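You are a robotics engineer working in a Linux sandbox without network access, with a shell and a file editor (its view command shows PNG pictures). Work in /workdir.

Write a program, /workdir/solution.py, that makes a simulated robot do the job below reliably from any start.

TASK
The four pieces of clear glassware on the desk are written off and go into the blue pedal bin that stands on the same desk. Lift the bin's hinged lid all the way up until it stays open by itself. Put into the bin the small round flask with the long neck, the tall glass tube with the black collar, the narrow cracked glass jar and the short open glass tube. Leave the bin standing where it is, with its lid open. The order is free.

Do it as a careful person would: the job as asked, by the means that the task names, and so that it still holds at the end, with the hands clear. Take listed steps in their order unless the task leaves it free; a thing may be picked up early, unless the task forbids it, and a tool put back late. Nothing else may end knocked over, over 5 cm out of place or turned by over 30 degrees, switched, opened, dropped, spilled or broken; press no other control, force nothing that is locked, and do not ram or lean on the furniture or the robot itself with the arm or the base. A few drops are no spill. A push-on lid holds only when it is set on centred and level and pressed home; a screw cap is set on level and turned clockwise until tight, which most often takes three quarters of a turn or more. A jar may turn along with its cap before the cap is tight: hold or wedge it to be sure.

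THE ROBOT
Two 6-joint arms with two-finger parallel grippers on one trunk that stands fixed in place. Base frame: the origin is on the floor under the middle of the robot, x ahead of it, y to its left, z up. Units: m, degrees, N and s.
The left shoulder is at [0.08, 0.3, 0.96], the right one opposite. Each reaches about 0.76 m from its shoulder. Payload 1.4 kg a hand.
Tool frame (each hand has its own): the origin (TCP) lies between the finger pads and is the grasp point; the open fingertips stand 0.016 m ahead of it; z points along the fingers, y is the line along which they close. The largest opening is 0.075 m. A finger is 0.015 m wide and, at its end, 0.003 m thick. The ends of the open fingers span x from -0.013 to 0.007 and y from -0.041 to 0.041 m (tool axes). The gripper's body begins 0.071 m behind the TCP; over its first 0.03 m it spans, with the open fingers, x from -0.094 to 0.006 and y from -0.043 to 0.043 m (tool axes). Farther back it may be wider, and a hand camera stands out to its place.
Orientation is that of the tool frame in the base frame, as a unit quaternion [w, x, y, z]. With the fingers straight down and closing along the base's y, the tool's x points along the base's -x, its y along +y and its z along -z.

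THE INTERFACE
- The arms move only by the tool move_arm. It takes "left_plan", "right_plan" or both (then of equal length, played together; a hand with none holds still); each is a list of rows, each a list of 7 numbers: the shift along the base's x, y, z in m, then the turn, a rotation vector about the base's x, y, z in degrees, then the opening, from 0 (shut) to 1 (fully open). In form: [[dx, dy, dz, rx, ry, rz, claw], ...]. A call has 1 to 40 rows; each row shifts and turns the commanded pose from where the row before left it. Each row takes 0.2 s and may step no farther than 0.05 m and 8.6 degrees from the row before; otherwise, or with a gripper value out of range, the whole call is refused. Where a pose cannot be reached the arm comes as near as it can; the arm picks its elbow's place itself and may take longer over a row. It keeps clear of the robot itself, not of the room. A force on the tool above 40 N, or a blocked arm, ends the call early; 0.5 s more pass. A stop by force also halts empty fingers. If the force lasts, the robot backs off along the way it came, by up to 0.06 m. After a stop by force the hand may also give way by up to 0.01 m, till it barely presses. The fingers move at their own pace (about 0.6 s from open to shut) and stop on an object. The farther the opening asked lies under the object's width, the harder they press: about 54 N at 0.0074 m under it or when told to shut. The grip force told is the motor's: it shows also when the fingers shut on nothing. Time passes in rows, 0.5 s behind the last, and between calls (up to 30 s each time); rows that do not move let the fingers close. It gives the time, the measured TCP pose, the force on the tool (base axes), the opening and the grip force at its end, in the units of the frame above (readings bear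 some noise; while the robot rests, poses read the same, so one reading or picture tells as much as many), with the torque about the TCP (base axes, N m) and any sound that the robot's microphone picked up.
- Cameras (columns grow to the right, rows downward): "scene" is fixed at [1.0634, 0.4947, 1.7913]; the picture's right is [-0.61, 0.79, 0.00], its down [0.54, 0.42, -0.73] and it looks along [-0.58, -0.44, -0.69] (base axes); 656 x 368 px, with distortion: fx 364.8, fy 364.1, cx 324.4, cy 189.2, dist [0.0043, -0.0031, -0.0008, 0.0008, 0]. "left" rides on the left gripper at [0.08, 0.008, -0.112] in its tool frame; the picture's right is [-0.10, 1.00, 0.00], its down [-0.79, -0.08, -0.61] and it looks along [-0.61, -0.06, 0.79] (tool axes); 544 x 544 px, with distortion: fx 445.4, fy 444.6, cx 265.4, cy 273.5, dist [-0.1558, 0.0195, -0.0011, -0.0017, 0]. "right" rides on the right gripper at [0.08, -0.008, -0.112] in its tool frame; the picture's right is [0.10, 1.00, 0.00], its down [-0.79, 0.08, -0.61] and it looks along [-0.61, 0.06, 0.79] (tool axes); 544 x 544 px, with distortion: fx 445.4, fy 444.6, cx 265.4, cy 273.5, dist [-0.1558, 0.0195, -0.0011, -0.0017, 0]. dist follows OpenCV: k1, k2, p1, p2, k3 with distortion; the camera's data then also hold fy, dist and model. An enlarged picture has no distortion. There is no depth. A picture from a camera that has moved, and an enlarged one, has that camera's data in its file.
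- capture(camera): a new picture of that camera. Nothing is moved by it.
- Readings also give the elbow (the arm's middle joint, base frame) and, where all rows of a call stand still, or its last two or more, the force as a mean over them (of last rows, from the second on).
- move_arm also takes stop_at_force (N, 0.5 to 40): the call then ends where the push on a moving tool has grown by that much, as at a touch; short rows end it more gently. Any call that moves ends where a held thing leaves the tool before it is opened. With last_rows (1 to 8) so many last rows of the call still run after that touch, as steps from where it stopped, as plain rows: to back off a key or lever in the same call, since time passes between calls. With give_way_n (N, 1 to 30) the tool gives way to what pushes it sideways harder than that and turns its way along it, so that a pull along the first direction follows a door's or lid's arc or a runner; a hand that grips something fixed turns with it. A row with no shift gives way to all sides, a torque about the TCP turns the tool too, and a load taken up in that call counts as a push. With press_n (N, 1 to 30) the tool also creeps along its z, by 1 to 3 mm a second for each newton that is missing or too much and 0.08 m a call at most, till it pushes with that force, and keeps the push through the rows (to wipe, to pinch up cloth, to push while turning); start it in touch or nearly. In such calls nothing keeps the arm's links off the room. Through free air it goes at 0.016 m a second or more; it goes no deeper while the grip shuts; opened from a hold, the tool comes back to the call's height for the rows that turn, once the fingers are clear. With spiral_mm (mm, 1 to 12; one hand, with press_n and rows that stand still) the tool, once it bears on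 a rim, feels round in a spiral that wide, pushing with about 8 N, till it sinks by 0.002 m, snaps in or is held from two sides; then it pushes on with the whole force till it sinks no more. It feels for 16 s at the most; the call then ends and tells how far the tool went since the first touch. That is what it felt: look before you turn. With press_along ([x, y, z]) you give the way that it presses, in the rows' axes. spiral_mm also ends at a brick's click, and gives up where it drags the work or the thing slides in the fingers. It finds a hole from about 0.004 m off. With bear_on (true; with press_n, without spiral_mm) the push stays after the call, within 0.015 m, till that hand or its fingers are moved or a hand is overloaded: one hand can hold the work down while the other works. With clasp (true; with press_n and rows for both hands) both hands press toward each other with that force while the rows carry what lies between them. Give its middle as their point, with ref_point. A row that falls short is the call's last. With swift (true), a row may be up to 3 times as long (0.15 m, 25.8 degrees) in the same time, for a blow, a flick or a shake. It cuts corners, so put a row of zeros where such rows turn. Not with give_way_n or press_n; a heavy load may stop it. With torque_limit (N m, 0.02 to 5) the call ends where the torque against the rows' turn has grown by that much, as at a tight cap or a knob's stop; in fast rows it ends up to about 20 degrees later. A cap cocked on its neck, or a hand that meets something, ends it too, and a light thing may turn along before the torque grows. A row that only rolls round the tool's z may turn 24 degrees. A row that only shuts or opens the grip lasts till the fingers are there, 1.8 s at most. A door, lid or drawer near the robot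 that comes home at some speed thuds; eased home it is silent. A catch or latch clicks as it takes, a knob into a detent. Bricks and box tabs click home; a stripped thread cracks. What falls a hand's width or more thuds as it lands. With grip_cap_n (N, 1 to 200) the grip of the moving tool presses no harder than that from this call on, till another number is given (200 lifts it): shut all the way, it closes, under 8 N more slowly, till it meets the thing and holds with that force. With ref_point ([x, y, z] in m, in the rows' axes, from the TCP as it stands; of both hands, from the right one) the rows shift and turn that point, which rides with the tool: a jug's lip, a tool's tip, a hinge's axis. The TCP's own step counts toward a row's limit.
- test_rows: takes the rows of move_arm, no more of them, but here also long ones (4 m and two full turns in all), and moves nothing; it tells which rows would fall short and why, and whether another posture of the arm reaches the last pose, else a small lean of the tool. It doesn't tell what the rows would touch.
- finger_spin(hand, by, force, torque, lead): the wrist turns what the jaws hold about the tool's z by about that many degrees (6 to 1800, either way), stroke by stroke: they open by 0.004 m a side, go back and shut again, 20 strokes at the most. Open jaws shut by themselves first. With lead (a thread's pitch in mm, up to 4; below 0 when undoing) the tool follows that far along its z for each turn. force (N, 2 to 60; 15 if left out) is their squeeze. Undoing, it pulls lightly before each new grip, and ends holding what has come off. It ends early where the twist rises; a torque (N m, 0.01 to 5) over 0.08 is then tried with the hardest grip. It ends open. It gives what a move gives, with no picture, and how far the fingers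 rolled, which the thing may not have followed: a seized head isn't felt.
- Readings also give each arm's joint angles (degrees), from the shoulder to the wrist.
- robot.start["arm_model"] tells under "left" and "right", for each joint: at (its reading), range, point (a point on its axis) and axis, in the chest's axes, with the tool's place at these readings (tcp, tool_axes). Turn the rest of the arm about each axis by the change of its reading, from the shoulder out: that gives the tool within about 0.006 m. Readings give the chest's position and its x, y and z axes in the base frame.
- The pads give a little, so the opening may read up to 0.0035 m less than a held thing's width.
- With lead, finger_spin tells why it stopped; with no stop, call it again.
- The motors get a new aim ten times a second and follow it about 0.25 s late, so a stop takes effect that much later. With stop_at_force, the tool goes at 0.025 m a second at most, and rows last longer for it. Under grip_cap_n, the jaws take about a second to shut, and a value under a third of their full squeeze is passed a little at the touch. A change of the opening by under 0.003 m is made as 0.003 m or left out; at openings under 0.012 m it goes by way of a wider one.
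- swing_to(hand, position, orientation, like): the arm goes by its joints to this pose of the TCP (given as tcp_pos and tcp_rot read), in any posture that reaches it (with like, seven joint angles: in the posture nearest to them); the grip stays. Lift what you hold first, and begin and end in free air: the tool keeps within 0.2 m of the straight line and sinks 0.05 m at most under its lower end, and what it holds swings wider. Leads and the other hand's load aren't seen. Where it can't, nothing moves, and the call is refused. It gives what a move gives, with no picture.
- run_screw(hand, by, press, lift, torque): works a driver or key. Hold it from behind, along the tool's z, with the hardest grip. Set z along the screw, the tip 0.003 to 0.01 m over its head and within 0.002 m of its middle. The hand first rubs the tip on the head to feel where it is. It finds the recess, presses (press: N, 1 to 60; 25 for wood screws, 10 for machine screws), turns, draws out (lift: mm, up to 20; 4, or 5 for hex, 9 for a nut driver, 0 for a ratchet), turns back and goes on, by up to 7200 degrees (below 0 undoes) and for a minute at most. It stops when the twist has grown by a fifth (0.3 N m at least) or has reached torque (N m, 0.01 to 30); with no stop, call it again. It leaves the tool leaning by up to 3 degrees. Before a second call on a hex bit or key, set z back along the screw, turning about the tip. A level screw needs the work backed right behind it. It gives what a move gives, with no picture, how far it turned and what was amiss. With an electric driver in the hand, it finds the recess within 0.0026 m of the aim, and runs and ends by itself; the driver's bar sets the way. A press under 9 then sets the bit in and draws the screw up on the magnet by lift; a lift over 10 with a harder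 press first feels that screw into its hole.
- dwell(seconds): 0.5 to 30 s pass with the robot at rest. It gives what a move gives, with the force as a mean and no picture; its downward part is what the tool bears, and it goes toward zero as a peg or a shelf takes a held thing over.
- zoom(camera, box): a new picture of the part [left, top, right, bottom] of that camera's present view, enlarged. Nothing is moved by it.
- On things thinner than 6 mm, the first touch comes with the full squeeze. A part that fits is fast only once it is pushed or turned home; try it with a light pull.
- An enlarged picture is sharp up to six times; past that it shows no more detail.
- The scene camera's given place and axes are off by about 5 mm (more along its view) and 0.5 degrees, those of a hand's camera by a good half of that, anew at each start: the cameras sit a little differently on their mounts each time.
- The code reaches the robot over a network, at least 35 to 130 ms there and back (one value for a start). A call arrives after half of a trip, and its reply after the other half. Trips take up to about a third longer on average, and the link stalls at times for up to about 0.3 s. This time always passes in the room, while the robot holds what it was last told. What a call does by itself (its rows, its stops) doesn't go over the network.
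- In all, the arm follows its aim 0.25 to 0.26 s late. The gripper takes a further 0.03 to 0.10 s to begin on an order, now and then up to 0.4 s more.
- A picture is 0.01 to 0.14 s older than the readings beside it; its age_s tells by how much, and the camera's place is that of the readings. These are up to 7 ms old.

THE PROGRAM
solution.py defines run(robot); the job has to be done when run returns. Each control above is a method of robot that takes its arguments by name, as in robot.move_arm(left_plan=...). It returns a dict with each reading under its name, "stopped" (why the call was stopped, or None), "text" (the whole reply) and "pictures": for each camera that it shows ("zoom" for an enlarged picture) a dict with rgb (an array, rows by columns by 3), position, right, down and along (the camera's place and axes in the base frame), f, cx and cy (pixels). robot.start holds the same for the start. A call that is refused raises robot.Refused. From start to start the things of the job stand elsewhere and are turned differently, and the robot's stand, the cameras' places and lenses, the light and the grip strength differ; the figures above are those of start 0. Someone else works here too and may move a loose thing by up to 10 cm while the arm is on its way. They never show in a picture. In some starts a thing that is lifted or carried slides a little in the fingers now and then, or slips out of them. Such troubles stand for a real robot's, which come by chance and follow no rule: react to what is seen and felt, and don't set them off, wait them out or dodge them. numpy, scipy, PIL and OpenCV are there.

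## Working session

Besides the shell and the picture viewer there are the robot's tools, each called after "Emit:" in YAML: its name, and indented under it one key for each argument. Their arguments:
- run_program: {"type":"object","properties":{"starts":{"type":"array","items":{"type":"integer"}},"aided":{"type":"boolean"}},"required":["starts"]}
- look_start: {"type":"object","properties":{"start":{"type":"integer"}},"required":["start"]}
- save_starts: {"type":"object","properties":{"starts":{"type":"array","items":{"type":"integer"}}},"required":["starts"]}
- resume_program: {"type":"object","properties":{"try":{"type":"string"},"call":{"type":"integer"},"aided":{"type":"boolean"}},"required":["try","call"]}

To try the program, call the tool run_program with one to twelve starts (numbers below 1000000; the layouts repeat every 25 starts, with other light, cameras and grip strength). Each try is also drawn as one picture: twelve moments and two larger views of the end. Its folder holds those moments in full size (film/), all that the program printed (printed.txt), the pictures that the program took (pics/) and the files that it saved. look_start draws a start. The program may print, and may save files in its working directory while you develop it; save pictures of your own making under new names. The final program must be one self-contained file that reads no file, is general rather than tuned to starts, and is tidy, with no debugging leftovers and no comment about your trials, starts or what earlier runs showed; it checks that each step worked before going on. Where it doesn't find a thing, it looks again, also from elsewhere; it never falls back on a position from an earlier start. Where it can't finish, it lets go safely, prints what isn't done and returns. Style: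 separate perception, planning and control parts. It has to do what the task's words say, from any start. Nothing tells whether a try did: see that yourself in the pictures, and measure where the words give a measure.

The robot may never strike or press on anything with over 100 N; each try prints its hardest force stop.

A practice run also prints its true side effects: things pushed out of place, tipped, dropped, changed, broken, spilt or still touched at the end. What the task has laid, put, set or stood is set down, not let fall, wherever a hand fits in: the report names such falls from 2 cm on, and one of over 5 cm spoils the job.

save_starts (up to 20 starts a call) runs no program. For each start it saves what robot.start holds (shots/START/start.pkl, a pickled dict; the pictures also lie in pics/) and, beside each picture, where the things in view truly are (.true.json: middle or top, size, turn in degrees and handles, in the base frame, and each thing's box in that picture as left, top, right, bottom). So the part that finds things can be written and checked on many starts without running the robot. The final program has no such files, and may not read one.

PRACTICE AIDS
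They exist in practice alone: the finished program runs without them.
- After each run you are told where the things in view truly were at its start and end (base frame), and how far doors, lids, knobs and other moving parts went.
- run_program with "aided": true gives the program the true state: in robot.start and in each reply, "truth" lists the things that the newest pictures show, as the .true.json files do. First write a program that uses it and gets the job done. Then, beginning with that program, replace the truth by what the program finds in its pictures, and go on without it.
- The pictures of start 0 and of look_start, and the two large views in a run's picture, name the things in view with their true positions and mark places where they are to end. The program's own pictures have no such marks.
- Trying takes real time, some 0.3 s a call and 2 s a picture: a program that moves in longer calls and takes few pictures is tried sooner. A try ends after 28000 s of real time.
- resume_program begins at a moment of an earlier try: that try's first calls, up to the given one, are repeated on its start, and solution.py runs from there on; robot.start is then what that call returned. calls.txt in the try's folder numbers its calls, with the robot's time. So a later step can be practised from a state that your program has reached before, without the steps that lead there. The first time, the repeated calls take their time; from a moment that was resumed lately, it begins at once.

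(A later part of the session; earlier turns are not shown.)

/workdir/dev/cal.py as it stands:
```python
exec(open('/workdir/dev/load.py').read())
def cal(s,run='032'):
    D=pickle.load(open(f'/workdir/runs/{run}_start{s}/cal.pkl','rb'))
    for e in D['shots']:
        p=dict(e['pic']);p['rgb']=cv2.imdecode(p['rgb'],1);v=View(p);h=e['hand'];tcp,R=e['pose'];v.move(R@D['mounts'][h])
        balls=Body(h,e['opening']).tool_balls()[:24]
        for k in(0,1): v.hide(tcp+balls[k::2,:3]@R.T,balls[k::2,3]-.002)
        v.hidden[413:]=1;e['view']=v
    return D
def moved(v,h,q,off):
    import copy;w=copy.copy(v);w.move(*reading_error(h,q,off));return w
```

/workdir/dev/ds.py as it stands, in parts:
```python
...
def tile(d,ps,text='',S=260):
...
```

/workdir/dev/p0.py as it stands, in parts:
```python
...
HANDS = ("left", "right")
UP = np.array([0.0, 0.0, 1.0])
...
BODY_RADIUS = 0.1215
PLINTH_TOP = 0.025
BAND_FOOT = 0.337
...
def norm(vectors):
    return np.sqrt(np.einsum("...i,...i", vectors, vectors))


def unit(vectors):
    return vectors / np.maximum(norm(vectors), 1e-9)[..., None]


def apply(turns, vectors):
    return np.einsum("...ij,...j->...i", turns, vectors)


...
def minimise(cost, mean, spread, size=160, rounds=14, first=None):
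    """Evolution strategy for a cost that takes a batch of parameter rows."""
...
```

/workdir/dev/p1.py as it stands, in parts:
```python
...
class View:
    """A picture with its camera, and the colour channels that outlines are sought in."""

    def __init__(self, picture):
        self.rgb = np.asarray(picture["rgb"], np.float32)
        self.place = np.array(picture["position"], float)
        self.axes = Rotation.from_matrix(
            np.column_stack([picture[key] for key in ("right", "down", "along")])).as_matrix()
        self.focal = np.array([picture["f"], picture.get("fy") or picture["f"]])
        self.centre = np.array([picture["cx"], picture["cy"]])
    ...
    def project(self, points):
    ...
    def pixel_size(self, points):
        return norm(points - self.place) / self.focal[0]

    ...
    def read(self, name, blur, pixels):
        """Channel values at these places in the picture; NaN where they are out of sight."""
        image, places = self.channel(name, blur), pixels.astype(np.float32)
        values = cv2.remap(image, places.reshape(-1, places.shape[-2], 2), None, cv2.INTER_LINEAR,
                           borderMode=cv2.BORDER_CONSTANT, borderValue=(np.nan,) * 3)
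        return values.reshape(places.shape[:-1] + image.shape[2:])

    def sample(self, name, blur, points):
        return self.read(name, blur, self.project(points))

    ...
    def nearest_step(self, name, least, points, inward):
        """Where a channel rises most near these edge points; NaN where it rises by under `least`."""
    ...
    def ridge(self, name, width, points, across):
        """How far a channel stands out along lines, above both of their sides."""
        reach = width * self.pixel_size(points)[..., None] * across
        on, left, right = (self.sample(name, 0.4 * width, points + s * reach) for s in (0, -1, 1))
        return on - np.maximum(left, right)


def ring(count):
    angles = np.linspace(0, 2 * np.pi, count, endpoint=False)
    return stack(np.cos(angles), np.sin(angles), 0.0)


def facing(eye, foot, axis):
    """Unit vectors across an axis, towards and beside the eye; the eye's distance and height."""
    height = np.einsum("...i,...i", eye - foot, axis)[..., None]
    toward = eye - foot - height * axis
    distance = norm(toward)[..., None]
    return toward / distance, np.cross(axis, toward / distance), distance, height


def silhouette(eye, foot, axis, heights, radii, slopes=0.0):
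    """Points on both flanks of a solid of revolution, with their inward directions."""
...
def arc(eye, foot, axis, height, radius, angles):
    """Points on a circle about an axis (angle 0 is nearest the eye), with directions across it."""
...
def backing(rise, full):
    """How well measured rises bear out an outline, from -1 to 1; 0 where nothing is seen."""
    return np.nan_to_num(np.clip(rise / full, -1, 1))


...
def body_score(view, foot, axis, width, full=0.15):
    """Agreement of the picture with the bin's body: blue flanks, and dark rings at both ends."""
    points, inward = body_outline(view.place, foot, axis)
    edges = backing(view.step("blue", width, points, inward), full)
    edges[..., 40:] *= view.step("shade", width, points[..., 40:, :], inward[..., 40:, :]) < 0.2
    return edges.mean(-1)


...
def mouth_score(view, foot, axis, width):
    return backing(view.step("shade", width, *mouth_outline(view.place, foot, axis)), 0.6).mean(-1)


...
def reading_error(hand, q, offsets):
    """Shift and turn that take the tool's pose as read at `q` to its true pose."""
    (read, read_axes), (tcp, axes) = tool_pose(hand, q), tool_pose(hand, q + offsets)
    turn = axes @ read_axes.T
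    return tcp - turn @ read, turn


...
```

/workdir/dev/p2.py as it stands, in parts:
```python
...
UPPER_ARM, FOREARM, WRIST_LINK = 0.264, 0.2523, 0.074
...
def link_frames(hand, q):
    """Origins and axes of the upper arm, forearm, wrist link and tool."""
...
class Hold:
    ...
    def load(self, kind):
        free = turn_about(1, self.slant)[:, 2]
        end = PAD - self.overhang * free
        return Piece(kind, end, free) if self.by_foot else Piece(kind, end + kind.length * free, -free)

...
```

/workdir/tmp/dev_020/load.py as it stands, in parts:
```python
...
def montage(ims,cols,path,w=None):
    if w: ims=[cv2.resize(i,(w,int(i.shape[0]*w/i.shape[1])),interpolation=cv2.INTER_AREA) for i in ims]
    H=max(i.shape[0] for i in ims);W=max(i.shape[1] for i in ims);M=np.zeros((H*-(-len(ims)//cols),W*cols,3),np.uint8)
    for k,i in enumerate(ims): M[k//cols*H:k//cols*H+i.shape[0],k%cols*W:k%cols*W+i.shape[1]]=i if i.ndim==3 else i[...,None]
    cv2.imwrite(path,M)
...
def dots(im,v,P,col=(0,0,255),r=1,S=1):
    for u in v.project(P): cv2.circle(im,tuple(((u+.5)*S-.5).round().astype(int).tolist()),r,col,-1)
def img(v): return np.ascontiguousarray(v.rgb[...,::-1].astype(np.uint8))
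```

View /tmp/m.png

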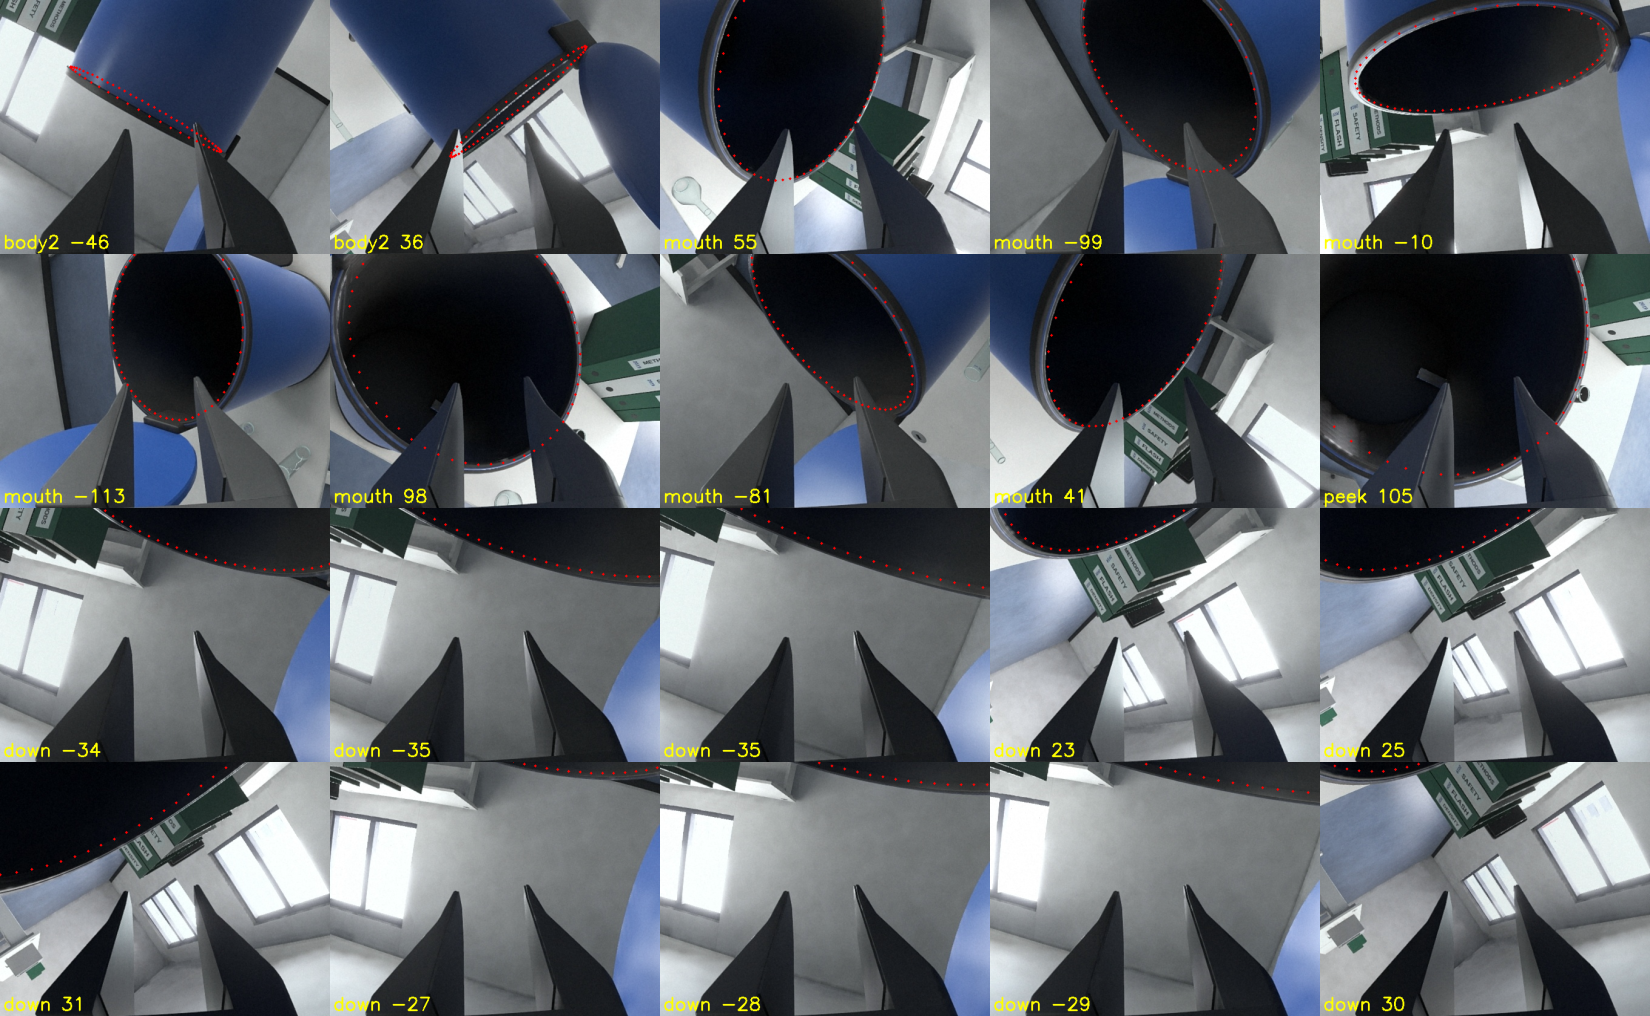

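```bash
cd /workdir && cat >> dev/cal.py <<'EOF'
def ring_outline(eye,foot,axis,r=.120,z=.345):
    spokes=unit(np.cross(axis[...,None,:],ring(90)));points=(foot+z*axis)[...,None,:]+r*spokes
    return points,unit(np.cross(np.cross(axis[...,None,:],spokes),points-eye))
def ring_score(view,foot,axis,width,full=.06):
    P,A=ring_outline(view.place,foot,axis);return backing(view.ridge('blue',width,P,A),full).clip(-.3).mean(-1)
def nearest_ridge(view,least,points,across,width=3.):
    offsets=np.linspace(-5,5,41)[:,None]*view.pixel_size(points);line=points+offsets[...,None]*across
    reach=width*view.pixel_size(line)[...,None]*across
    on,l,r=(view.sample('blue',1.,line+s*reach) for s in (0,-1,1));rise=on-(l+r)/2
    peak=np.nan_to_num(rise).argmax(0);k=np.arange(len(points))
    sound=((on-np.maximum(l,r))[peak,k]>least)&(peak>0)&(peak<len(line)-1)&np.isfinite(rise).all(0)
    return np.where(sound[:,None],line[peak,k],np.nan)
def bin_read(h,q,off,foot):
    shift,turn=reading_error(h,q,off);back=np.swapaxes(turn,-1,-2);return apply(back,foot-shift),back[...,2]
EOF
cat > dev/t.py <<'EOF'
exec(open('/workdir/dev/cal.py').read())
for s in map(int,sys.argv[1:]):
  D=cal(s);ims=[];OUT=[]
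  for n,e in enumerate(D['shots']):
    v,h,q=e['view'],e['hand'],e['q'];k=6*HANDS.index(h);prior=np.r_[D['mean'][k:k+6],D['mean'][12:]];sd=np.array([.5,.5,.5,.8,.8,.8,.007,.007,.003])
    body=e['tag'].startswith('body')
    def score(z,w):
        st=prior+z*sd;f,a=bin_read(h,q,st[...,:6],st[...,6:])
        if body: return body_score(v,f,a,w)
        return ring_score(v,f,a,w+1)+.25*mouth_score(v,f,a,w+5)
    if e['tag']=='down': continue
    best=None
    for rep in range(1 if body else 3):
        b,sp=np.zeros(9),1.
        for w in (7.,3.): b,c=minimise(lambda z:.004*np.square(z).sum(1)-score(z,w),b,np.full(9,sp),size=120,rounds=14,first=1200);sp=.25
        if best is None or c<best[1]: best=b,c
    st=prior+best[0]*sd;f,a=bin_read(h,q,st[:6],st[6:]);im=img(v)[:420]
    P,I=(body_outline if body else ring_outline)(v.place,f,a)
    S=v.nearest_step('blue',.05,P,I) if body else nearest_ridge(v,.015,P,I);ok=np.isfinite(S[:,0])
    ok[ok]=norm(S-P)[ok]/v.pixel_size(P)[ok]<3
    px=v.project(np.nan_to_num(S));nrm=unit(v.project(np.nan_to_num(S)+.001*I)-px)
    dots(im,v,P,(0,255,255),1);dots(im,v,S[ok],r=2);cv2.putText(im,'%d %s %d'%(n,e['tag'],ok.sum()),(5,410),0,1,(0,255,255),2)
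    if not body: ims.append(im)
    OUT.append(dict(n=n,tag=e['tag'],hand=h,q=q,move=e['move'],body=body,ok=ok,px=px,nrm=nrm,view={**v.__dict__,'channels':{},'rgb':None,'hidden':None},pose=e['pose']))
  pickle.dump(dict(shots=OUT,true=D['true'],mounts=D['mounts']),open(f'/tmp/meas{s}.pkl','wb'));montage(ims[:8],4,f'/tmp/m{s}.png',w=400)
EOF
(OPENBLAS_NUM_THREADS=1 python3 dev/t.py 0 28 & OPENBLAS_NUM_THREADS=1 python3 dev/t.py 10 29; wait); python3 -c "
import cv2,numpy as np
cv2.imwrite('/tmp/m.png',np.vstack([cv2.imread('/tmp/m%d.png'%s) for s in (0,10)]))"
```

```text
(no output)
```

View /tmp/m.png

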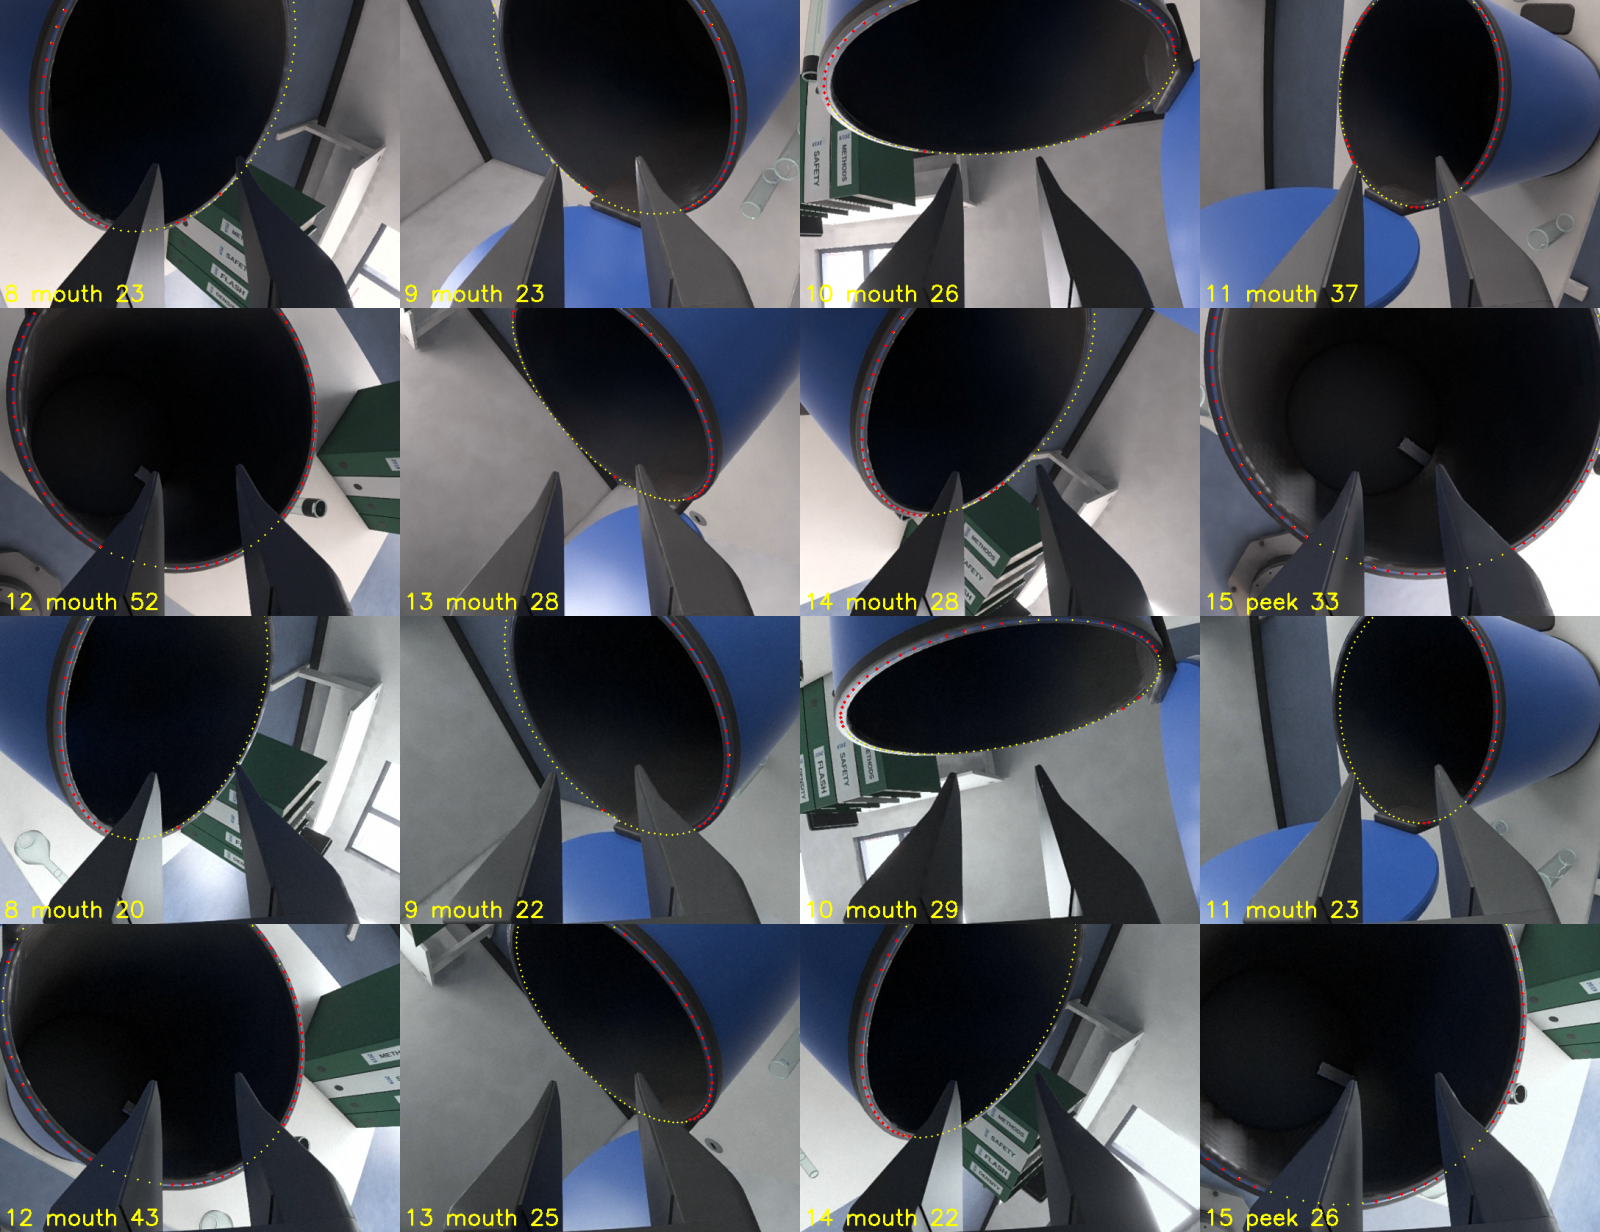

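```bash
cd /workdir && cat > dev/bundle.py <<'EOF'
exec(open('/workdir/dev/cal.py').read())
from scipy.optimize import least_squares
DATA={s:pickle.load(open(f'/tmp/meas{s}.pkl','rb')) for s in (0,10,28,29)}
for D in DATA.values():
    for e in D['shots']: v=View.__new__(View);v.__dict__=e['view'];e['view']=v
def body_o(eye,foot,axis,g):
    heights=np.linspace(0.04,BAND_FOOT-0.01,20);angles=np.linspace(-0.85,0.85,20)*np.arccos(BODY_RADIUS/facing(eye,foot,axis)[2].min())
    fl=silhouette(eye,foot,axis,heights,np.full(20,BODY_RADIUS+g[0]))
    return np.concatenate([fl[0],arc(eye,foot,axis,BAND_FOOT+g[1],.122+g[2],angles)[0],arc(eye,foot,axis,PLINTH_TOP+g[3],.122,angles)[0]],-2)
def torques(h,q):
    (s,_),(e,_),(w,link),(t,tool)=link_frames(h,q);y=link[:,1]
    pts=[((s+e)/2,1.2),((e+w)/2,1.),(w+link@[-.03,0,.06],.6),(t+tool@[-.03,0,-.12],.7)]
    T=lambda o,ax,P:sum(np.cross(p-o,-UP*9.8*m)@ax for p,m in P)
    o=w+WRIST_LINK*link[:,2]
    return np.array([0,T(s,y,pts),T(e,y,pts[1:]),T(w,y,pts[2:]),T(o,link[:,0],pts[3:]),T(o,tool[:,2],pts[3:])])
for D in DATA.values():
    for e in D['shots']: e['tau']=torques(e['hand'],e['q'])
def resid(e,off,mount,foot,g,base=None):
    import copy
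    v=copy.copy(e['view']);tcp,R=e['pose'];dR=Rotation.from_rotvec(R@mount[3:6],degrees=True).as_matrix()
    v.place=tcp+dR@(v.place-tcp)+R@mount[:3]/1e3;v.axes=dR@v.axes
    if len(mount)>6: v.focal=v.focal*(1+mount[6]/100)
    f,a=bin_read(e['hand'],e['q'],off,foot)
    P=body_o(v.place,f,a,g) if e['body'] else ring_outline(v.place,f,a,.12+g[4],.345+g[5])[0]
    return ((e['px']-v.project(P))*e['nrm']).sum(1)[e['ok']]
def solve(flex=0,lash=0,mountsd=(1e-3,1e-3,1e-3),geo=1,basesd=1e-3,links=1e-3,verbose=0):
    arms=[(s,h) for s in DATA for h in HANDS if sum(e['hand']==h for e in DATA[s]['shots'])>4];N=6+7+3+2
    sd=np.r_[np.tile([1,1,1,3,3,5]+[mountsd[0]]*3+[mountsd[1]]*3+[mountsd[2]]+[basesd]*3+[1e-3,1e-3],len(arms)),geo*np.array([.002,.002,.003,.003,.002,.0005])+1e-7,flex*np.array([0,.2,.2,1,2,5])+1e-6,lash*np.ones(6)+1e-6]
    for k,(s,h) in enumerate(arms):
        if s==28: sd[k*N+16:k*N+18]=3
    def each(z):
        p=z*sd;G=p[len(arms)*N:];out=[]
        for k,(s,h) in enumerate(arms):
            a=p[k*N:k*N+N]
            for e in DATA[s]['shots']:
                if e['hand']==h:
                    foot=DATA[s]['true']+a[13:16]/1e3+np.r_[a[16:18],0]/1e3*(e['tag']!='body')
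                    out.append((s,h,e,resid(e,a[:6]+G[6:12]*e['tau']+G[12:18]*np.tanh(e['tau']/[1,.3,.3,.1,.05,.03]),a[6:13],foot,G[:6])))
        return out
    def f(z):
        r=np.concatenate([x[3] for x in each(z)])/2.5;return np.r_[r/np.sqrt(np.sqrt(1+r*r)),z]
    z=least_squares(f,np.zeros(len(sd)),method='lm',max_nfev=12*len(sd)).x;p=z*sd;E=each(z)
    print('flex',flex,'lash',lash,'mount',mountsd,'base',basesd,'rms %.2f'%np.sqrt(np.mean(np.concatenate([x[3] for x in E])**2)),'prior %.0f'%(z@z),'geo',p[-18:-12]*1e3,'flex',p[-12:-6],'lash',p[-6:],flush=True)
    if verbose:
        for k,(s,h) in enumerate(arms):
            print(' ',s,h[0],p[k*N:k*N+6].round(1),p[k*N+6:k*N+13].round(1),p[k*N+13:k*N+18].round(0),' '.join('%.1f'%np.sqrt(np.mean(x[3]**2)) for x in E if x[:2]==(s,h)))
    return p,arms
EOF
cat > dev/t.py <<'EOF'
exec(open('/workdir/dev/bundle.py').read())
if sys.argv[1]=='a':
    solve(verbose=1);solve(mountsd=(2,.3,1e-3),verbose=1)
else:
    solve(flex=1,lash=1,mountsd=(2,.3,1e-3),verbose=1);solve(flex=1,lash=1,mountsd=(3,1,1),basesd=3,verbose=1)
EOF
time (OPENBLAS_NUM_THREADS=1 python3 dev/t.py a >/tmp/a.txt 2>&1 & OPENBLAS_NUM_THREADS=1 python3 dev/t.py b > /tmp/b.txt 2>&1; wait); cat /tmp/a.txt /tmp/b.txt
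```

```text
flex 0 lash 0 mount (0.001, 0.001, 0.001) base 0.001 rms 2.19 prior 36 geo [ 0.035 -2.465 -0.061 -0.326 -0.931  0.399] flex [ 0.  0. -0.  0.  0.  0.] lash [ 0. -0.  0.  0.  0.  0.]
  0 l [-0.4  0.1 -0.4  0.2 -0.3  0. ] [ 0. -0. -0.  0. -0.  0. -0.] [ 0. -0.  0.  0.  0.] 1.5 4.8 2.1 1.9 0.5 0.8 1.1 1.3 2.1 0.8 1.0 0.9 2.1
  10 l [ 0.4 -0.   0.8 -0.1  2.   7.2] [-0.  0. -0. -0. -0. -0.  0.] [-0.  0. -0.  0.  0.] 5.8 0.8 1.2 2.4 1.3 1.3 2.2 1.2 1.7 2.7 0.9 1.6 2.4
  28 l [ 0.   0.5  0.2  2.8 -1.7  0.7] [ 0.  0.  0. -0.  0. -0. -0.] [-0.  0.  0. -6.  9.] 3.4 1.5 3.7 2.8 0.9 2.7 1.8 1.4 1.5 1.9 1.3 2.8 0.8
  28 r [-0.4 -0.1  0.7 -2.3 -2.   1.5] [ 0.  0.  0. -0.  0. -0. -0.] [0. 0. 0. 6. 6.] 1.8 4.0 4.3 2.1 1.8 2.4 1.8 3.9 2.4 2.6 1.2 2.9 2.4
  29 l [-0.3 -0.5  1.2 -0.4 -0.8 -1. ] [-0.  0. -0. -0. -0. -0. -0.] [-0.  0. -0.  0.  0.] 3.6 1.0 2.3 1.5 1.1 1.2 0.5 2.2 1.9 2.1 0.4 1.5 1.6
  29 r [ 0.8 -0.1  0.9 -0.7  1.4 -3.5] [-0.  0. -0.  0. -0. -0.  0.] [-0. -0. -0. -0. -0.] 1.0 2.2 1.1 1.5 1.6 1.6 1.2 3.0 1.8 2.2 0.6 1.7 2.4
flex 0 lash 0 mount (2, 0.3, 0.001) base 0.001 rms 1.52 prior 52 geo [ 0.594 -2.068 -0.258 -0.33   0.121 -0.089] flex [ 0. -0. -0.  0.  0.  0.] lash [ 0. -0.  0.  0.  0.  0.]
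  0 l [-0.1  0.4 -0.5  0.1 -0.   0.3] [ 1.5 -0.  -4.9 -0.  -0.1 -0.  -0. ] [ 0. -0.  0.  0.  0.] 1.7 2.7 1.1 1.7 0.3 0.6 1.2 2.3 1.8 0.8 1.1 0.8 2.2
  10 l [0.4 0.3 0.3 0.4 2.1 6.4] [-0.3  0.2 -0.9 -0.5 -0.1  0.   0. ] [-0.  0. -0.  0.  0.] 5.0 1.1 1.3 1.6 0.9 0.9 1.3 1.1 0.8 1.1 1.4 1.2 1.6
  28 l [-0.1  0.3  0.2  2.8 -1.5  0.3] [ 1.4  0.7  2.1 -0.2 -0.2 -0.   0. ] [-0.  0. -0. -4.  7.] 2.4 1.1 4.0 2.6 0.8 1.3 0.9 2.0 0.9 0.9 1.0 1.1 1.0
  28 r [-0.3 -0.1  1.  -2.9 -1.9  0.3] [ 0.8  2.  -0.7 -0.   0.3 -0.  -0. ] [0. 0. 0. 9. 7.] 1.3 1.8 2.1 1.1 1.3 0.4 0.5 1.8 0.6 0.8 1.6 1.1 1.2
  29 l [-0.2 -0.1  0.8 -0.1 -0.7 -1.8] [ 0.8 -0.2 -1.8 -0.6 -0.2 -0.   0. ] [-0.  0. -0.  0.  0.] 2.2 1.1 1.2 1.3 0.9 0.8 0.4 2.5 1.0 1.5 0.8 1.0 1.2
  29 r [ 0.8 -0.1  0.8 -0.4  1.3 -3.6] [-0.2  0.8 -0.4  0.3 -0.2  0.   0. ] [-0. -0. -0.  0. -0.] 1.1 1.5 0.9 2.1 0.6 2.4 0.6 2.0 0.5 0.8 0.5 0.8 3.0
flex 1 lash 1 mount (2, 0.3, 0.001) base 0.001 rms 1.48 prior 55 geo [ 0.405 -1.321 -0.094 -0.31   0.05   0.124] flex [ 0.     0.002  0.029 -0.209 -1.068  1.388] lash [ 0.     0.374  0.169 -0.016  0.12  -0.   ]
  0 l [-0.1  0.  -0.6  0.1  0.1  0.3] [ 1.4 -0.  -5.3 -0.1 -0.1  0.  -0. ] [ 0. -0.  0.  0.  0.] 2.0 2.2 1.1 1.1 0.6 0.6 1.1 2.1 1.7 0.9 1.0 0.8 2.1
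  10 l [ 0.4  0.1 -0.2  0.7  2.1  6.4] [-0.4  0.3 -1.3 -0.5 -0.2  0.   0. ] [-0.  0. -0.  0.  0.] 4.9 0.8 1.3 1.5 0.8 1.0 1.1 0.9 0.6 1.0 1.3 1.3 1.6
  28 l [-0.1  0.  -0.2  2.9 -1.5  0.2] [ 1.3  0.7  1.9 -0.3 -0.2 -0.   0. ] [-0.  0. -0. -4.  6.] 2.6 1.1 3.7 2.4 0.8 1.4 0.7 1.8 0.9 0.9 1.1 1.2 1.0
  28 r [-0.3 -0.3  0.5 -2.7 -1.9  0.4] [ 0.8  2.  -1.1  0.   0.2 -0.  -0. ] [0. 0. 0. 9. 8.] 1.3 1.7 2.0 1.1 1.3 0.5 0.5 1.7 0.6 0.9 1.8 1.2 1.0
  29 l [-0.2 -0.4  0.4  0.1 -0.6 -1.9] [ 0.7 -0.1 -2.3 -0.6 -0.2  0.   0. ] [-0.  0. -0.  0.  0.] 2.0 0.9 1.0 1.4 0.8 1.0 0.5 2.2 0.9 1.5 0.9 1.2 1.2
  29 r [ 0.8 -0.3  0.3 -0.1  1.3 -3.6] [-0.2  0.8 -0.9  0.3 -0.2  0.   0. ] [-0. -0. -0.  0. -0.] 1.1 1.6 0.9 2.0 0.6 2.5 0.6 2.1 0.5 0.8 0.6 0.9 3.1
flex 1 lash 1 mount (3, 1, 1) base 3 rms 1.25 prior 42 geo [ 0.582 -0.343 -0.857 -0.282  0.488 -0.02 ] flex [ 0.     0.013  0.033  0.007 -2.193  3.865] lash [ 0.     0.126 -0.009 -0.081  0.212 -0.183]
  0 l [-0.1  0.2 -0.5 -0.4  0.2  0.5] [ 1.  -0.1 -3.3 -0.1 -0.  -0.2 -0. ] [ 4. -1.  1.  0.  0.] 1.6 1.1 1.1 1.1 0.6 0.4 0.8 1.9 1.2 0.7 0.9 0.4 2.0
  10 l [0.4 0.6 0.1 0.3 2.2 5.9] [ 1.4  0.3 -4.1 -0.8 -0.2  0.3  0.9] [ 1. -1. -3.  0.  0.] 4.7 0.7 1.1 1.2 0.6 0.9 1.0 0.6 0.7 0.9 1.3 1.2 1.4
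  28 l [ 0.   0.6  0.1  2.4 -1.3  0.2] [ 1.8  0.3 -0.9 -0.5 -0.  -0.2  0.3] [-4.  2. -2.  1.  3.] 1.0 0.8 0.6 2.1 0.7 1.3 0.3 1.6 1.3 1.0 1.0 1.1 1.0
  28 r [-0.3 -0.   0.1 -2.3 -1.9  0.4] [ 0.9  2.  -1.  -0.  -0.1  0.1 -0.5] [7. 4. 0. 1. 3.] 0.5 0.5 0.8 1.1 0.9 0.5 0.6 1.5 0.4 0.6 1.4 1.1 0.9
  29 l [-0.2 -0.   0.6 -0.2 -0.6 -2.1] [ 2.  -0.4 -4.1 -0.9 -0.3  0.1  0.7] [ 1. -0. -2.  0.  0.] 1.6 0.9 0.7 1.6 0.7 1.0 0.6 1.4 1.4 1.4 1.2 1.1 1.2
  29 r [ 0.7 -0.  -0.3  0.5  1.3 -3.8] [ 0.4  1.  -5.1  0.3 -0.2  0.2  0.3] [-3. -2.  3.  0. -0.] 1.0 0.8 0.5 1.7 0.6 2.1 0.6 2.1 0.6 0.9 0.6 1.0 2.6
real	3m18.634s
user	6m29.345s
sys	0m0.297s
```

```bash
cd /workdir && wc -l dev/p*.py && cat mk && cat dev/p0.py
```

```text
   189 dev/p0.py
   513 dev/p1.py
   149 dev/p1b.py
   762 dev/p2.py
   218 dev/p3.py
   339 dev/p4.py
  2170 total
#!/bin/bash
cd /workdir; cat dev/p0.py dev/p1.py dev/p1b.py dev/p2.py dev/p3.py dev/p4.py > solution.py; [ "$1" = x ] && cat dev/x.py >> solution.py; python3 -c "import ast;ast.parse(open('solution.py').read())"; wc -l solution.py
"""Open the pedal bin's lid and put the four pieces of glassware into the bin.

The file has four parts: shared models, perception, planning and control.
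Lengths are in metres and angles in degrees, in the robot's base frame.
"""
from collections import namedtuple
from contextlib import suppress
from dataclasses import dataclass, field, replace
from itertools import permutations

import cv2
import numpy as np
from scipy.spatial.transform import Rotation, Slerp

# ----------------------------------------------------------------------------
# Shared models
# ----------------------------------------------------------------------------

HANDS = ("left", "right")
UP = np.array([0.0, 0.0, 1.0])
DESK_Z = 0.73
MAX_OPENING = 0.075

# The bin in its own frame: origin under its middle, hinge towards +y.
BIN_RADIUS = 0.125
BODY_RADIUS = 0.1215
PLINTH_TOP = 0.025
BAND_FOOT = 0.337
MOUTH_RADIUS = 0.114
BIN_HEIGHT = 0.345
BIN_FLOOR = 0.023
HINGE = np.array([0.0, 0.125, 0.349])
LID_RADIUS = 0.126
LID_RINGS = ((0.126, 0.0), (0.124, 0.008), (0.10, 0.02), (0.06, 0.028))     # radius, height
LID_STOP = 94.0
TAB_END = 0.273             # from the hinge to the free edge of the lid's tab

RNG = np.random.default_rng(0)


class Failed(Exception):
    """A step did not work; the message says which."""


class Slipped(Failed):
    """A piece has left the fingers."""

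    def __init__(self, piece):
        super().__init__(f"the {piece.kind.name} has slipped out")
        self.piece = piece


@dataclass(frozen=True)
class Kind:
    """A piece of glassware as a solid of revolution."""
    name: str
    profile: tuple          # (height, radius) from the foot to the mouth
    collar: tuple = ()      # heights between which it is black
    mark: float = None      # height of a thin dark line round it

    @property
    def length(self):
        return self.profile[-1][0]

    @property
    def rims(self):
        """Height and radius of the thick rings at the foot and the mouth."""
        return (0.002, self.radius(0.0) - 0.0014), (self.length - 0.001, self.radius(self.length) - 0.0009)

    def radius(self, height):
        return np.interp(height, *zip(*self.profile))

    def slope(self, height):
        return (self.radius(height + 0.002) - self.radius(height - 0.002)) / 0.004


FLASK = Kind("flask", ((0.0, 0.019), (0.012, 0.029), (0.038, 0.0305), (0.0745, 0.0076), (0.16, 0.0076)),
             mark=0.1153)
TALL_TUBE = Kind("tall tube with the collar", ((0.0, 0.0155), (0.17, 0.0155)), collar=(0.14, 0.165))
JAR = Kind("cracked jar", ((0.0, 0.0174), (0.125, 0.0174)))
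SHORT_TUBE = Kind("short tube", ((0.0, 0.0174), (0.11, 0.0174)))
KINDS = (FLASK, TALL_TUBE, JAR, SHORT_TUBE)


@dataclass(frozen=True, eq=False)
class Piece:
    kind: Kind
    foot: np.ndarray
    axis: np.ndarray = field(default_factory=UP.copy)

    def at(self, height):
        return self.foot + np.multiply.outer(height, self.axis)

    @property
    def middle(self):
        return self.at(self.kind.length / 2)

    @property
    def mouth(self):
        return self.at(self.kind.length)

    @property
    def upright(self):
        return self.axis[2] > 0.7

    def moved(self, shift, turn=np.eye(3)):
        return replace(self, foot=turn @ self.foot + shift, axis=turn @ self.axis)

    def spheres(self):
        """Centres and radii of balls that fill the piece."""
        ends = self.kind.radius([0.0, self.kind.length]) / 2
        heights = np.linspace(ends[0], self.kind.length - ends[1], 9)
        return self.at(heights), self.kind.radius(heights) + 0.001


@dataclass(frozen=True, eq=False)
class Bin:
    foot: np.ndarray
    heading: float = 0.0
    lid: float = 0.0
    contents: tuple = ()    # the pieces in it

    @property
    def floor(self):
        return self.foot + BIN_FLOOR * UP

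    def covers(self, points):
        return norm((points - self.foot)[..., :2]) < MOUTH_RADIUS

    def to_base(self, local):
        return self.foot + apply(turn_about(2, self.heading), local)

    def to_local(self, points):
        return (points - self.foot) @ turn_about(2, self.heading)


def lid_to_bin(points, angle):
    """Lid frame (origin on the hinge, as the bin's when shut) to bin frame."""
    return HINGE + apply(turn_about(0, -np.asarray(angle)), points)


def norm(vectors):
    return np.sqrt(np.einsum("...i,...i", vectors, vectors))


def unit(vectors):
    return vectors / np.maximum(norm(vectors), 1e-9)[..., None]


def apply(turns, vectors):
    return np.einsum("...ij,...j->...i", turns, vectors)


def stack(*parts):
    return np.stack(np.broadcast_arrays(*parts), axis=-1)


def turn_about(axis, angle):
    """Rotation matrices about the coordinate axis 0, 1 or 2."""
    angle = np.radians(angle)
    i, j = (axis + 1) % 3, (axis + 2) % 3
    turns = np.zeros(np.shape(angle) + (3, 3))
    turns[..., axis, axis] = 1.0
    turns[..., i, i] = turns[..., j, j] = np.cos(angle)
    turns[..., j, i] = np.sin(angle)
    turns[..., i, j] = -np.sin(angle)
    return turns


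def minimise(cost, mean, spread, size=160, rounds=14, first=None):
    """Evolution strategy for a cost that takes a batch of parameter rows."""
    mean = np.array(mean, float)
    covariance = np.diag(np.square(spread).astype(float))
    weights = np.log(size // 6 + 0.5) - np.log(np.arange(1, size // 6 + 1))
    weights /= weights.sum()
    best, lowest = mean, np.inf
    for count in [first or size] + [size] * (rounds - 1):
        root = np.linalg.cholesky(covariance + 1e-14 * np.eye(len(mean)))
        trials = mean + RNG.standard_normal((count, len(mean))) @ root.T
        trials[0] = best
        costs = np.concatenate([cost(trials[i:i + 400]) for i in range(0, count, 400)])
        order = np.argsort(costs)[:len(weights)]
        best, lowest = trials[order[0]], costs[order[0]]
        mean = weights @ trials[order]
        offsets = trials[order] - mean
        covariance = 0.35 * covariance + 0.85 * (offsets.T * weights) @ offsets
    return best, lowest
```

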